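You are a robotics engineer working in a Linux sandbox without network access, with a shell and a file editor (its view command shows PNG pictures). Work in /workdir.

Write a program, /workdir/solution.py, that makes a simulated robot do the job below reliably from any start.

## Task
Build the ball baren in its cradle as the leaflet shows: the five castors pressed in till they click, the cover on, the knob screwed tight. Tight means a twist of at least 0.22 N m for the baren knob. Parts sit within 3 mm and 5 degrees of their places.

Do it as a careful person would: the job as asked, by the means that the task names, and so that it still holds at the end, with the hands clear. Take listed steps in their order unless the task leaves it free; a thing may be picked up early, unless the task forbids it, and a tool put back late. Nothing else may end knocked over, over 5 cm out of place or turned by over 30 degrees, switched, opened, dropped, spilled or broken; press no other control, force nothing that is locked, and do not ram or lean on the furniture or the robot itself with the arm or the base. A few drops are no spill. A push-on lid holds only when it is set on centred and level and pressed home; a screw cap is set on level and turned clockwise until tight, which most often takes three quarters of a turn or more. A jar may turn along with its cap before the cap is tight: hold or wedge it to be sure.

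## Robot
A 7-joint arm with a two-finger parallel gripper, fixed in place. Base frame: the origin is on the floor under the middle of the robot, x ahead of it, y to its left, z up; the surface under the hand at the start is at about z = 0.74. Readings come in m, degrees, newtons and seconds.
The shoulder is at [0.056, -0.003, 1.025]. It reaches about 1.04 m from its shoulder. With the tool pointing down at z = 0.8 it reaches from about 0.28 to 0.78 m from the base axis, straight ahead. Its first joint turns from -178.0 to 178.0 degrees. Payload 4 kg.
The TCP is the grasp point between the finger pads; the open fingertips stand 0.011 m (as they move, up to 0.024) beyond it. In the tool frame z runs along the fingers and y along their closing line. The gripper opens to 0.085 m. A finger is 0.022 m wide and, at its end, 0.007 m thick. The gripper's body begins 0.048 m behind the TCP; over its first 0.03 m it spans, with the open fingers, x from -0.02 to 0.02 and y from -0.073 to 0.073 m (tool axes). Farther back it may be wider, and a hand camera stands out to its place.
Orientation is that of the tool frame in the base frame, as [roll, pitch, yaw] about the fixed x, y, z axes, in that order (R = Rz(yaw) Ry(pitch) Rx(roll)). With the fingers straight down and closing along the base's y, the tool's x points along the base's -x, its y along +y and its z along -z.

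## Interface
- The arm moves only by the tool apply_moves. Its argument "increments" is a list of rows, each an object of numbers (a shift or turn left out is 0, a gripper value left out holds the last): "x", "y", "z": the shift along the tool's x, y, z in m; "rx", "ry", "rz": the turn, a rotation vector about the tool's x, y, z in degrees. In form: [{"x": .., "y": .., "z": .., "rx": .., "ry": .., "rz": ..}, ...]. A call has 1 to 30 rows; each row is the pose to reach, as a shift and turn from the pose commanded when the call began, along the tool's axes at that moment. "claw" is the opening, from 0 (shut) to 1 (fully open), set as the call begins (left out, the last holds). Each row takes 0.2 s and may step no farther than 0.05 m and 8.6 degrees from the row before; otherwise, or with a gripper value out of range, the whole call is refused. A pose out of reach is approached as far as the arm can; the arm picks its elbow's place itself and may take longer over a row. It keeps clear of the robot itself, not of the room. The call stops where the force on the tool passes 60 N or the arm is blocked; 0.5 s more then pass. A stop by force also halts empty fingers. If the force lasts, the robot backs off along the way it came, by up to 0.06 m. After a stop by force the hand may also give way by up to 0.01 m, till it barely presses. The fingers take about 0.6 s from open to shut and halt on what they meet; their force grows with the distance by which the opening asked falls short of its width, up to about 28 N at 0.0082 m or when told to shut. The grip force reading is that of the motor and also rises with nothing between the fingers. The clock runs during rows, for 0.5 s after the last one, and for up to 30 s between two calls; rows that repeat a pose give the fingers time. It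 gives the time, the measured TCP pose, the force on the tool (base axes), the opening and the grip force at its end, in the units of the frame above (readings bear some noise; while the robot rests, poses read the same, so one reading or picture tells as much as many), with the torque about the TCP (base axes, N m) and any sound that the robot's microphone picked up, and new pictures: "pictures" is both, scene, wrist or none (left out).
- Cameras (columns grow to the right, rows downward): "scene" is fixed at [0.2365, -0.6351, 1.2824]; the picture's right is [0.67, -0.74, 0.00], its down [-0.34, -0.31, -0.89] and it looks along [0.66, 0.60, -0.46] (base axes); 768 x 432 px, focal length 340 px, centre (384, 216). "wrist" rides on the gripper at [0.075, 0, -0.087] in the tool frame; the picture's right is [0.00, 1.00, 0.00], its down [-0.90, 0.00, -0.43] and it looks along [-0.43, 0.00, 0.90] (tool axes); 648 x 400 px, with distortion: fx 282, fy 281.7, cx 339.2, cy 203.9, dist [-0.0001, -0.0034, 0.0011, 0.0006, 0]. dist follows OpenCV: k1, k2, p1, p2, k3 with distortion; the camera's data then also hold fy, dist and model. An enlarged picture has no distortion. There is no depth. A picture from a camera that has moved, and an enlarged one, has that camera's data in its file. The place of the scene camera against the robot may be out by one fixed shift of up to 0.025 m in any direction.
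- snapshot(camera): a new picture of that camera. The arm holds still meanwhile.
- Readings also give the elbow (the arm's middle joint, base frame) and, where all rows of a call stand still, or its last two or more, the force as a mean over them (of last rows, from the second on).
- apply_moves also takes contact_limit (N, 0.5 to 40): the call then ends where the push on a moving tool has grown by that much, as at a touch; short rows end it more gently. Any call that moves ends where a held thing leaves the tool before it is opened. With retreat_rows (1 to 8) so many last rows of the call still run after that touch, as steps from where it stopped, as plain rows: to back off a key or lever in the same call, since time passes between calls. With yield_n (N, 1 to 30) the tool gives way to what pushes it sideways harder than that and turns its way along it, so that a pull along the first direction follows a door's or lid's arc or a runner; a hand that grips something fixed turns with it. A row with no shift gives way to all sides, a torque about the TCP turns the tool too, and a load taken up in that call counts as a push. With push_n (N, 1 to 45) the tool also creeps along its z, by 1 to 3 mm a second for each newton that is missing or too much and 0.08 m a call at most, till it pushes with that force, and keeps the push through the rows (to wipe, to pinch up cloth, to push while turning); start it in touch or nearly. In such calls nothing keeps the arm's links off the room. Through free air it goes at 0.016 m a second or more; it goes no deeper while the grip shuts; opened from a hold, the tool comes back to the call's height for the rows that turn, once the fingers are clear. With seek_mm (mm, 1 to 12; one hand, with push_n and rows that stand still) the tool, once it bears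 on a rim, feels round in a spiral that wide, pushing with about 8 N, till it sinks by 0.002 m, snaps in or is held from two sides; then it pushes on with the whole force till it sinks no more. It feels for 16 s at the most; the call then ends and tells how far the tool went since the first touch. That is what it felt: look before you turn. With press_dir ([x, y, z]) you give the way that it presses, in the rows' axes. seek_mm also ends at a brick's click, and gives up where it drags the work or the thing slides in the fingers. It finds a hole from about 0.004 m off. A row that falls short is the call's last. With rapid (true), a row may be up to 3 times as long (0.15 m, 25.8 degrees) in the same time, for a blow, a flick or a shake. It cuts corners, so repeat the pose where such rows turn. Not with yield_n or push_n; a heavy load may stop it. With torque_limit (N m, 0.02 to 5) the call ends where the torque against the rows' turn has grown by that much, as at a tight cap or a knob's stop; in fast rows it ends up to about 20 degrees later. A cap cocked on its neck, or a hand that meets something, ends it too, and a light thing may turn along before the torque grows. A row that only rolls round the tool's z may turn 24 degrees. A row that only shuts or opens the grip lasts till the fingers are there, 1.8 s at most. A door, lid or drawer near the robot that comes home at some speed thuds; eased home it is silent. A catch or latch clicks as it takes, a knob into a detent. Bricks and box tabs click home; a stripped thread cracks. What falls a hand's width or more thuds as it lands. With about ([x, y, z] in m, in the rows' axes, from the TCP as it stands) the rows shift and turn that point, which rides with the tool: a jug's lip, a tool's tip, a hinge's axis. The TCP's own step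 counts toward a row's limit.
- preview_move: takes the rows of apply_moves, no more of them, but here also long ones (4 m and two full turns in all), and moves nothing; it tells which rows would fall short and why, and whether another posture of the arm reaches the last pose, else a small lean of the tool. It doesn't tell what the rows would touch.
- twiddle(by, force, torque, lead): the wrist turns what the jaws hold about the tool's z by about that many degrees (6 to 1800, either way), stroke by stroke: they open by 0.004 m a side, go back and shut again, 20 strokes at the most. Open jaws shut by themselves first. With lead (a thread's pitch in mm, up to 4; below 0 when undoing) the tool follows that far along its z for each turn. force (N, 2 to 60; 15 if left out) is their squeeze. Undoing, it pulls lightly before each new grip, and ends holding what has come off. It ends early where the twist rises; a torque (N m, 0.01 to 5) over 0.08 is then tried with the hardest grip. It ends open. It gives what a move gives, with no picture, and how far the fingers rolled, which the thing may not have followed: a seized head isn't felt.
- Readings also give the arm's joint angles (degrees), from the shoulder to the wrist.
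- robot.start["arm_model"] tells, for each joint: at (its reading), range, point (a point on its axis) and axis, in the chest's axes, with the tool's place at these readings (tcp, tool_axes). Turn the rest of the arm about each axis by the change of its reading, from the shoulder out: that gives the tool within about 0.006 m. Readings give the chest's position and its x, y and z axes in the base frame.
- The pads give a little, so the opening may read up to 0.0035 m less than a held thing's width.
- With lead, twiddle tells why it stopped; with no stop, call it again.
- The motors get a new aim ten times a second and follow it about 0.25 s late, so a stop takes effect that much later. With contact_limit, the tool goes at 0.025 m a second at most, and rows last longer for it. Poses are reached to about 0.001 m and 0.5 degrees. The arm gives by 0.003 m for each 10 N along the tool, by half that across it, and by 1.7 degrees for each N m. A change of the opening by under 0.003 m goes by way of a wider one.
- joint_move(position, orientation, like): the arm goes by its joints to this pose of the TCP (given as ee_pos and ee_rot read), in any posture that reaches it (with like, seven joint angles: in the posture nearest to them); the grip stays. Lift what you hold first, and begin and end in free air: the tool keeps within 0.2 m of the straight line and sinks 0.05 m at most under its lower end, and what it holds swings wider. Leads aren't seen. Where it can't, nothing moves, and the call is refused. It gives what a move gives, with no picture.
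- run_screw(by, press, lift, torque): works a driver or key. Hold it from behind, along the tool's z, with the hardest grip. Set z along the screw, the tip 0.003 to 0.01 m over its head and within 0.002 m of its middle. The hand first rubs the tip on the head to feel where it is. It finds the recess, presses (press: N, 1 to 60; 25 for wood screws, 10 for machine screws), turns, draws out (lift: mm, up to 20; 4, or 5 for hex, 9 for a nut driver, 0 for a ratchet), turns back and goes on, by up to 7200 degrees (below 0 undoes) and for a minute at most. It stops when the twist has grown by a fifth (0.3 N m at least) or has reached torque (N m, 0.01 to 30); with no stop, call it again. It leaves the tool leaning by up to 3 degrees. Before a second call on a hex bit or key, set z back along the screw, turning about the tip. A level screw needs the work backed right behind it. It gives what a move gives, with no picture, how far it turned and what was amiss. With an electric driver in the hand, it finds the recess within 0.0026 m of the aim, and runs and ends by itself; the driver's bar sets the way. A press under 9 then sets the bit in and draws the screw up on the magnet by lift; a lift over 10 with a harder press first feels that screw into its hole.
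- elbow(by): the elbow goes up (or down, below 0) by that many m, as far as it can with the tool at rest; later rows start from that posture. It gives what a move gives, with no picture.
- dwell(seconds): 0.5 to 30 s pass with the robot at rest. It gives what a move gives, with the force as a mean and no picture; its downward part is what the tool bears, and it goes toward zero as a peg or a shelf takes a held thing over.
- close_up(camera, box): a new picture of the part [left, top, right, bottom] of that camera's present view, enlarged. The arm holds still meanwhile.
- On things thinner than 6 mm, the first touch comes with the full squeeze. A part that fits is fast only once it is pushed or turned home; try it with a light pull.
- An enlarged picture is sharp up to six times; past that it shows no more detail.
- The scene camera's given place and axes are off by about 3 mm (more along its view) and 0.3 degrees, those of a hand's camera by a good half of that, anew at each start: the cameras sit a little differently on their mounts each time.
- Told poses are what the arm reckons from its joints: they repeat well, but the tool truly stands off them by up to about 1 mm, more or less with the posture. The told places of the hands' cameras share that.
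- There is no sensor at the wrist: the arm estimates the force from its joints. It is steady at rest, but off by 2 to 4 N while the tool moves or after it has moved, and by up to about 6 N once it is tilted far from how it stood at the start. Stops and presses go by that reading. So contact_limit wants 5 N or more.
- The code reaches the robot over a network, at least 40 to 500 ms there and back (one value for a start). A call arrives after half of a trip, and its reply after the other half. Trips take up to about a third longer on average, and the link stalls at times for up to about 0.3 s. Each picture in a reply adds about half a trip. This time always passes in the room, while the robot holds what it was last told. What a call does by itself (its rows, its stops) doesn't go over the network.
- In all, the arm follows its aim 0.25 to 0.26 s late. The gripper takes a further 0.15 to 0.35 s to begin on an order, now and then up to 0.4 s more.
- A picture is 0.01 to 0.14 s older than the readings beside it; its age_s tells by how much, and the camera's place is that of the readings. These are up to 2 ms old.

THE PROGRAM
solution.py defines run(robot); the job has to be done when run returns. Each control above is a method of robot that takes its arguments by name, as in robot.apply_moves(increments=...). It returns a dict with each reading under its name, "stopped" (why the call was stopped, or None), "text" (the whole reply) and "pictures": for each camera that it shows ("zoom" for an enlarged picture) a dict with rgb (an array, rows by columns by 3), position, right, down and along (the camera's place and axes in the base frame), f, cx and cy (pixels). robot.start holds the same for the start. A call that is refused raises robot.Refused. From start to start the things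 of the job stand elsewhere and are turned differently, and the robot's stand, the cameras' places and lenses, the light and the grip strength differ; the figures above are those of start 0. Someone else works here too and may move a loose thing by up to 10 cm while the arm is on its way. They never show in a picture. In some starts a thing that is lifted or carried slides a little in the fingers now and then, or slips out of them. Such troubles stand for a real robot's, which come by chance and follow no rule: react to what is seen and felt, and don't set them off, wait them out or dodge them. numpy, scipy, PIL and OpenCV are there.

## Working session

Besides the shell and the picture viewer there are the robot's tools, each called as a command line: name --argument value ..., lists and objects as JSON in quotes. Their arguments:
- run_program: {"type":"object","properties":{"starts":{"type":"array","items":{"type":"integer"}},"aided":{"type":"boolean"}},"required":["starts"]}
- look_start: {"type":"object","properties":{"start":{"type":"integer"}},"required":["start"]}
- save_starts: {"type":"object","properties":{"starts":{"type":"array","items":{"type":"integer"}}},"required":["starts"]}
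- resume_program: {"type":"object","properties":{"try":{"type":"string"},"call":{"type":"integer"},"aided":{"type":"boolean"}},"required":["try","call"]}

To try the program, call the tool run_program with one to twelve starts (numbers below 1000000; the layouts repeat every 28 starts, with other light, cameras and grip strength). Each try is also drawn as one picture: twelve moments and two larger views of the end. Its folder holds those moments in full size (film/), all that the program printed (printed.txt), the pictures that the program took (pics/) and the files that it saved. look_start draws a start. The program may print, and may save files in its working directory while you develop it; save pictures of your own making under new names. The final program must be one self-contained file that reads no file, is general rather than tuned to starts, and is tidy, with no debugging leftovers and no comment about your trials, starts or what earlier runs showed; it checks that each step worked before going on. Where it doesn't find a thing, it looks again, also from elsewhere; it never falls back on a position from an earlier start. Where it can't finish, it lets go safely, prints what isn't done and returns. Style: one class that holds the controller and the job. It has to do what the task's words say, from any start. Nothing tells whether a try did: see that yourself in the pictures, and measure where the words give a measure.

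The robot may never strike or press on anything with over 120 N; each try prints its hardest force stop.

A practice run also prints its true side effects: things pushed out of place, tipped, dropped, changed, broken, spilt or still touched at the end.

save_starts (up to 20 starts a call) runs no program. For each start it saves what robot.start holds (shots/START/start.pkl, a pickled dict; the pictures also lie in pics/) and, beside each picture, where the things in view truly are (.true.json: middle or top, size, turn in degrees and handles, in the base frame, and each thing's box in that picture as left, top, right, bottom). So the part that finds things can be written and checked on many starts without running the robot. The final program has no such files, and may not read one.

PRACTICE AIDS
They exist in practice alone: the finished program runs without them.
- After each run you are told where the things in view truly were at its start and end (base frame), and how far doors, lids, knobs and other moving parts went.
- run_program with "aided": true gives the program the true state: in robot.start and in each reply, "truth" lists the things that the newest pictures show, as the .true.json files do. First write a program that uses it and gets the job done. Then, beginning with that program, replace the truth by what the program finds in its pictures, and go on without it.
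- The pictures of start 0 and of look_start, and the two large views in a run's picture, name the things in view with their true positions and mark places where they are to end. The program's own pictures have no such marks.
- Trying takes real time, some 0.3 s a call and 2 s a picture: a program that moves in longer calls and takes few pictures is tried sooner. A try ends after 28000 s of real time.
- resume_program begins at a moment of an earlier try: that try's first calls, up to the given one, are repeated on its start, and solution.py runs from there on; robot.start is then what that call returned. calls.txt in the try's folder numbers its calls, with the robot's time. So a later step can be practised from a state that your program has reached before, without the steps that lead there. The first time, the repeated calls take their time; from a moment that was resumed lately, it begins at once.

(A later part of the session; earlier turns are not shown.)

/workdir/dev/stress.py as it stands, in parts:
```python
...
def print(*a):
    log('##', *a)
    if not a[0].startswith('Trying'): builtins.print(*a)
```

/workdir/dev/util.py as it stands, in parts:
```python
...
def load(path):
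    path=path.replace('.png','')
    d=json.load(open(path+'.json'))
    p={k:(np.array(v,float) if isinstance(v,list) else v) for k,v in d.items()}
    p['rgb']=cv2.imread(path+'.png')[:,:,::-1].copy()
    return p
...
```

run_program --starts '[2024,2025,2026,2027]'

```text
start 2024: the program ran to its end; ended at 651 s after 313 calls; force stops 0; side effects: none; picture: runs/025_start2024/film.png
truly, at the start (base frame, m): baren cover middle [0.49, -0.3, 0.751], turned -151.0 degrees; ball castor middle [0.777, -0.092, 0.754], turned 146.0 degrees; ball castor middle [0.44, 0.202, 0.754], turned -73.0 degrees; ball castor middle [0.593, -0.052, 0.754], turned -80.0 degrees; ball castor middle [0.728, -0.057, 0.754], turned 83.0 degrees; ball castor middle [0.473, -0.005, 0.754], turned 172.0 degrees; baren knob middle [0.773, -0.18, 0.756], turned 106.0 degrees; diamond pattern ring middle [0.55, 0.255, 0.748], turned -76.0 degrees; striped ring middle [0.55, 0.34, 0.748], turned -96.0 degrees; roller arbor middle [0.61, 0.45, 0.847], turned -90.0 degrees; ribbed ring middle [0.63, 0.255, 0.748], turned -102.0 degrees; end disc middle [0.63, 0.34, 0.745], turned -90.0 degrees; roller handle middle [0.695, 0.295, 0.77], turned 90.0 degrees; dotted ring middle [0.55, 0.56, 0.748], turned -82.0 degrees; dotted ring middle [0.63, 0.56, 0.748], turned -99.0 degrees
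truly, at the end (base frame, m): baren cover middle [0.595, -0.15, 0.788], turned -134.0 degrees; baren knob middle [0.595, -0.15, 0.816], turned 38.0 degrees; baren sole middle [0.6, -0.15, 0.784], turned -91.0 degrees
Trying again: the knob needs another grip.
The baren is built and its knob is tight.

start 2025: the program ran to its end; ended at 714 s after 316 calls; force stops 0; side effects: none; picture: runs/025_start2025/film.png
truly, at the start (base frame, m): baren cover middle [0.364, -0.18, 0.751], turned -86.0 degrees; ball castor middle [0.51, 0.271, 0.754], turned 79.0 degrees; ball castor middle [0.632, 0.109, 0.754], turned -147.0 degrees; ball castor middle [0.711, 0.204, 0.754], turned 105.0 degrees; ball castor middle [0.365, 0.115, 0.754], turned -58.0 degrees; ball castor middle [0.631, 0.197, 0.754], turned 150.0 degrees; baren knob middle [0.513, -0.172, 0.756], turned -25.0 degrees; baren sole middle [0.55, -0.05, 0.784], turned -90.0 degrees; baren leaflet middle [0.778, -0.051, 0.873], turned -88.0 degrees
truly, at the end (base frame, m): baren cover middle [0.545, -0.051, 0.788], turned -65.0 degrees; baren knob middle [0.545, -0.05, 0.816], turned 25.0 degrees; baren sole middle [0.55, -0.05, 0.784], turned -91.0 degrees; baren leaflet middle [0.791, -0.053, 0.873], turned -90.0 degrees
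The baren is built and its knob is tight.

start 2026: the program ran to its end; ended at 794 s after 336 calls; force stops 0; side effects: none; picture: runs/025_start2026/film.png
truly, at the start (base frame, m): baren cover middle [0.583, -0.343, 0.751], turned 77.0 degrees; ball castor middle [0.63, -0.059, 0.754], turned -162.0 degrees; ball castor middle [0.445, -0.023, 0.754], turned 159.0 degrees; ball castor middle [0.625, 0.139, 0.752], turned -8.0 degrees; ball castor middle [0.649, 0.149, 0.754], turned 127.0 degrees; ball castor middle [0.492, -0.137, 0.752], turned -96.0 degrees; baren knob middle [0.393, -0.22, 0.756], turned 34.0 degrees; orange t-shirt middle [0.425, -0.606, 0.772], its own corners (two of the hem, then the upper outer ends) [[0.457, -0.627, 0.741], [0.457, -0.608, 0.743], [0.409, -0.515, 0.741], [0.489, -0.667, 0.746]], the middle of its top edge [0.314, -0.64, 0.744], 21% lying open
truly, at the end (base frame, m): baren cover middle [0.595, -0.151, 0.788], turned 88.0 degrees; baren knob middle [0.595, -0.15, 0.816], turned 102.0 degrees; baren sole middle [0.6, -0.15, 0.784], turned -91.0 degrees; baren leaflet middle [0.821, -0.035, 0.873], turned -85.0 degrees
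Trying again: the castor needs another grip.
Trying again: the castor needs another grip.
Trying again: the castor lies otherwise than was thought.
The baren is built and its knob is tight.

start 2027: the program ran to its end; ended at 602 s after 289 calls; force stops 0; side effects: none; picture: runs/025_start2027/film.png
truly, at the start (base frame, m): baren cover middle [0.751, 0.23, 0.751], turned 35.0 degrees; ball castor middle [0.399, 0.541, 0.754], turned 37.0 degrees; ball castor middle [0.305, 0.355, 0.754], turned -122.0 degrees; ball castor middle [0.463, 0.314, 0.754], turned 167.0 degrees; ball castor middle [0.42, 0.268, 0.754], turned 171.0 degrees; ball castor middle [0.556, 0.48, 0.754], turned -25.0 degrees; baren knob middle [0.578, 0.1, 0.756], turned 59.0 degrees; baren sole middle [0.601, 0.318, 0.784], turned -45.0 degrees; diamond pattern ring middle [0.279, 0.569, 0.748], turned -31.0 degrees; ribbed ring middle [0.336, 0.626, 0.748], turned -57.0 degrees
truly, at the end (base frame, m): baren cover middle [0.597, 0.315, 0.788], turned 52.0 degrees; baren knob middle [0.598, 0.315, 0.816], turned 111.0 degrees; baren sole middle [0.601, 0.318, 0.784], turned -46.0 degrees; baren leaflet middle [0.714, 0.541, 0.873], turned -44.0 degrees
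The baren is built and its knob is tight.
```

```bash
cd /workdir && python3 - <<'E'
import json,glob
n=0
for f in sorted(glob.glob('shots/*/pics/*.true.json'))+sorted(glob.glob('shots/*/*.true.json')):
    d=json.load(open(f))
    items=d if isinstance(d,list) else d.get('things',d)
    for t in items:
        s=json.dumps(t)
        if 'baren sole' in s or 'cradle' in s or 'baren cover' in s:
            print(f,s[:400]); n+=1
    if n>7: break
E
ls runs/025_start2026 runs/025_start2026/film; cat start0/pics/000_scene.json | head -c 1500
```

```text
shots/0/pics/000_scene.true.json {"name": "baren cover", "centre": [0.617, -0.32, 0.751], "size": [0.108, 0.108, 0.022], "yaw": 99.0, "tilt": 0, "foot_top_z": [0.74, 0.762], "box": [362, 319, 416, 363]}
shots/0/pics/000_wrist.true.json {"name": "baren cover", "centre": [0.617, -0.32, 0.751], "size": [0.108, 0.108, 0.022], "yaw": 99.0, "tilt": 0, "foot_top_z": [0.74, 0.762], "box": [319, 264, 375, 310]}
shots/1/pics/000_scene.true.json {"name": "baren cover", "centre": [0.587, 0.299, 0.751], "size": [0.108, 0.108, 0.022], "yaw": -36.0, "tilt": 0, "foot_top_z": [0.74, 0.762], "box": [397, 186, 426, 205]}
shots/1/pics/000_scene.true.json {"name": "baren sole", "centre": [0.46, 0.46, 0.784], "size": [0.123, 0.117, 0.059], "yaw": -45.0, "tilt": 0, "foot_top_z": [0.754, 0.813], "box": [358, 158, 388, 179]}
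shots/1/pics/000_wrist.true.json {"name": "baren cover", "centre": [0.587, 0.299, 0.751], "size": [0.108, 0.108, 0.022], "yaw": -36.0, "tilt": 0, "foot_top_z": [0.74, 0.762], "box": [263, 289, 317, 331]}
shots/1/pics/000_wrist.true.json {"name": "baren sole", "centre": [0.46, 0.46, 0.784], "size": [0.123, 0.117, 0.059], "yaw": -45.0, "tilt": 0, "foot_top_z": [0.754, 0.813], "box": [336, 231, 406, 291]}
shots/10/pics/000_scene.true.json {"name": "baren cover", "centre": [0.583, -0.344, 0.751], "size": [0.108, 0.108, 0.022], "yaw": 77.0, "tilt": 0, "foot_top_z": [0.74, 0.762], "box": [200, 179, 241, 200]}
shots/10/pics/000_scene.true.json {"name": "baren sole", "centre": [0.6, -0.15, 0.784], "size": [0.123, 0.117, 0.059], "yaw": -90.0, "tilt": 0, "foot_top_z": [0.754, 0.813], "box": [179, 204, 232, 240]}
runs/025_start2026:
calls.txt
film
film.png
pics
printed.txt
solution.py

runs/025_start2026/film:
00_0s.png
01_27s.png
02_61s.png
03_90s.png
04_129s.png
05_169s.png
06_226s.png
07_288s.png
08_358s.png
09_447s.png
10_619s.png
11_794s.png
{"position": [0.2365, -0.6351, 1.2824], "right": [0.6702, -0.7422, 0.0], "down": [-0.34, -0.307, -0.8889], "along": [0.6597, 0.5957, -0.4581], "f": 340.3, "cx": 384.0, "cy": 216.0, "age_s": 0.08}
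```

View /workdir/runs/025_start2026/film.png

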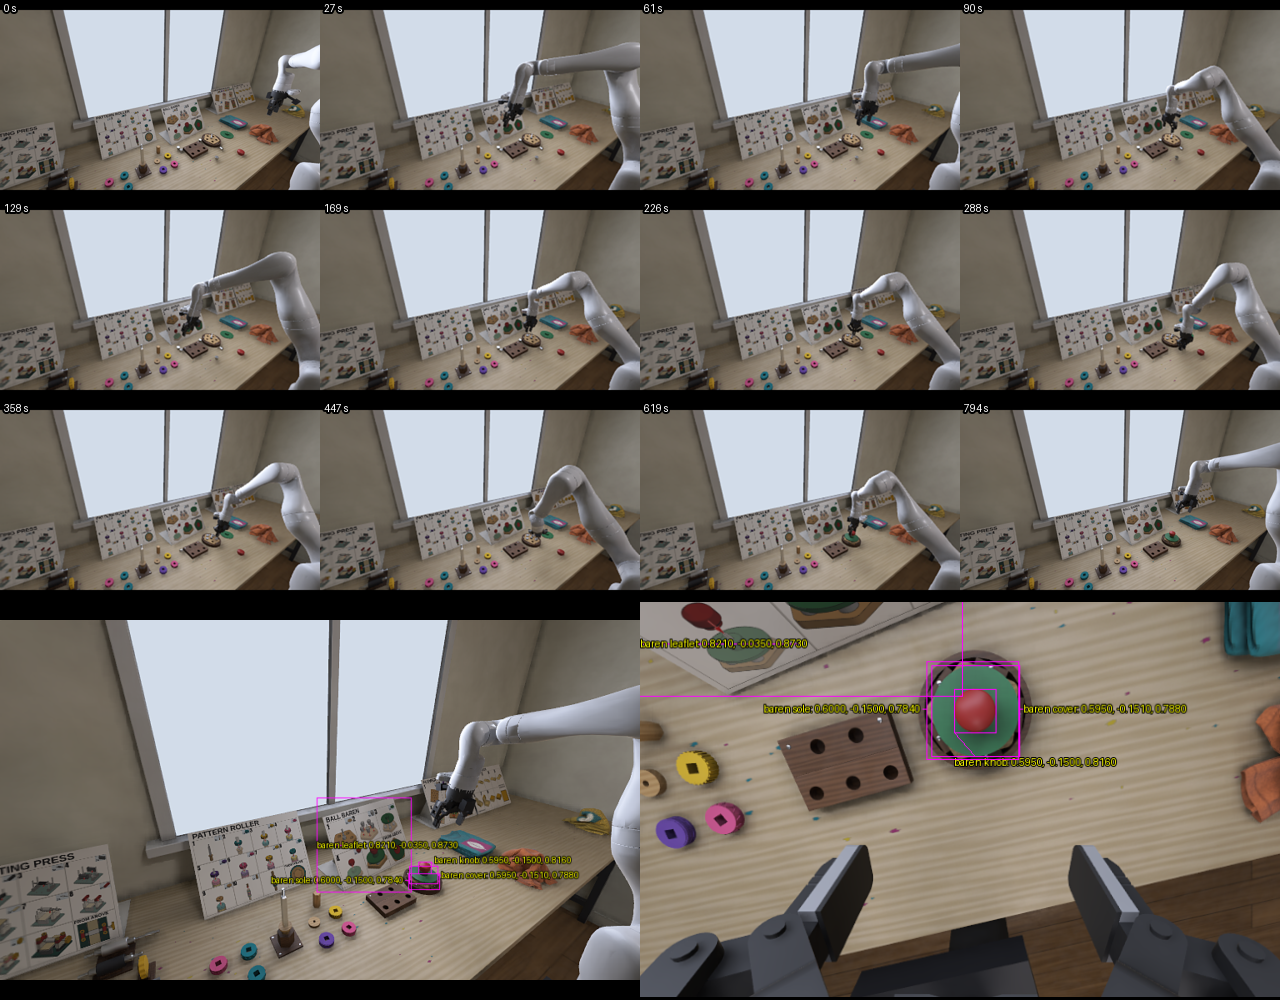

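```bash
cd /workdir && for d in runs/023_* runs/024_* runs/025_*; do md5sum $d/solution.py | cut -c1-8; done | sort | uniq -c; cat runs/02[345]_*/printed.txt | sort | uniq -c | sort -rn; echo; for k in "slip" "squarely" "another grip" "otherwise"; do echo "$k: $(grep -l "$k" runs/02[345]_*/printed.txt | wc -l) tries"; done; grep -n -B6 -A1 -E "needs another grip|lies otherwise" solution.py; md5sum solution.py
```

```text
     28 246c297f
     28 The baren is built and its knob is tight.
     16 Trying again: the castor needs another grip.
      9 Trying again: the castor slipped out of the fingers.
      6 Trying again: the castor lies otherwise than was thought.
      5 Trying again: the fingers didn't get the castor squarely.
      4 Trying again: the knob needs another grip.
      2 Trying again: the castor had to be drawn into the open.
      1 Trying again: the knob slipped out of the fingers.
      1 Trying again: the fingers didn't get the knob squarely.
      1 Trying again: the cover slipped out of the fingers.
      1 Trying again: the castor isn't where it was.

slip: 7 tries
squarely: 6 tries
another grip: 12 tries
otherwise: 6 tries
1066-            raise RuntimeError(f"the {kind.name} had to be drawn into the open")
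1067-        self.set_fingers(STROKE)
1068-        position, axes = self.approach(ways, HOVER)
1069-        seen = self.examine(part)
1070-        if (np.linalg.norm(seen.centre - part.centre) > 0.004
1071-                or angle_between(seen.axis, part.axis) > 8):
1072:            raise RuntimeError(f"the {kind.name} lies otherwise than was thought")
1073-        correction = turn(swing(part.axis, seen.axis))
--
1218-            seat = self.seat_under(kind, part.centre)
1219-            if level_distance(part.centre, seat) < 0.007 and angle_between(part.axis, UP) < 12:
1220-                self.fasten(part, seat)
1221-                return
1222-        self.pick(kind)
1223-        if not self.insert():
1224:            raise RuntimeError(f"the {kind.name} needs another grip")
1225-
246c297fa265fe94197d1fb010a0668e  solution.py
```

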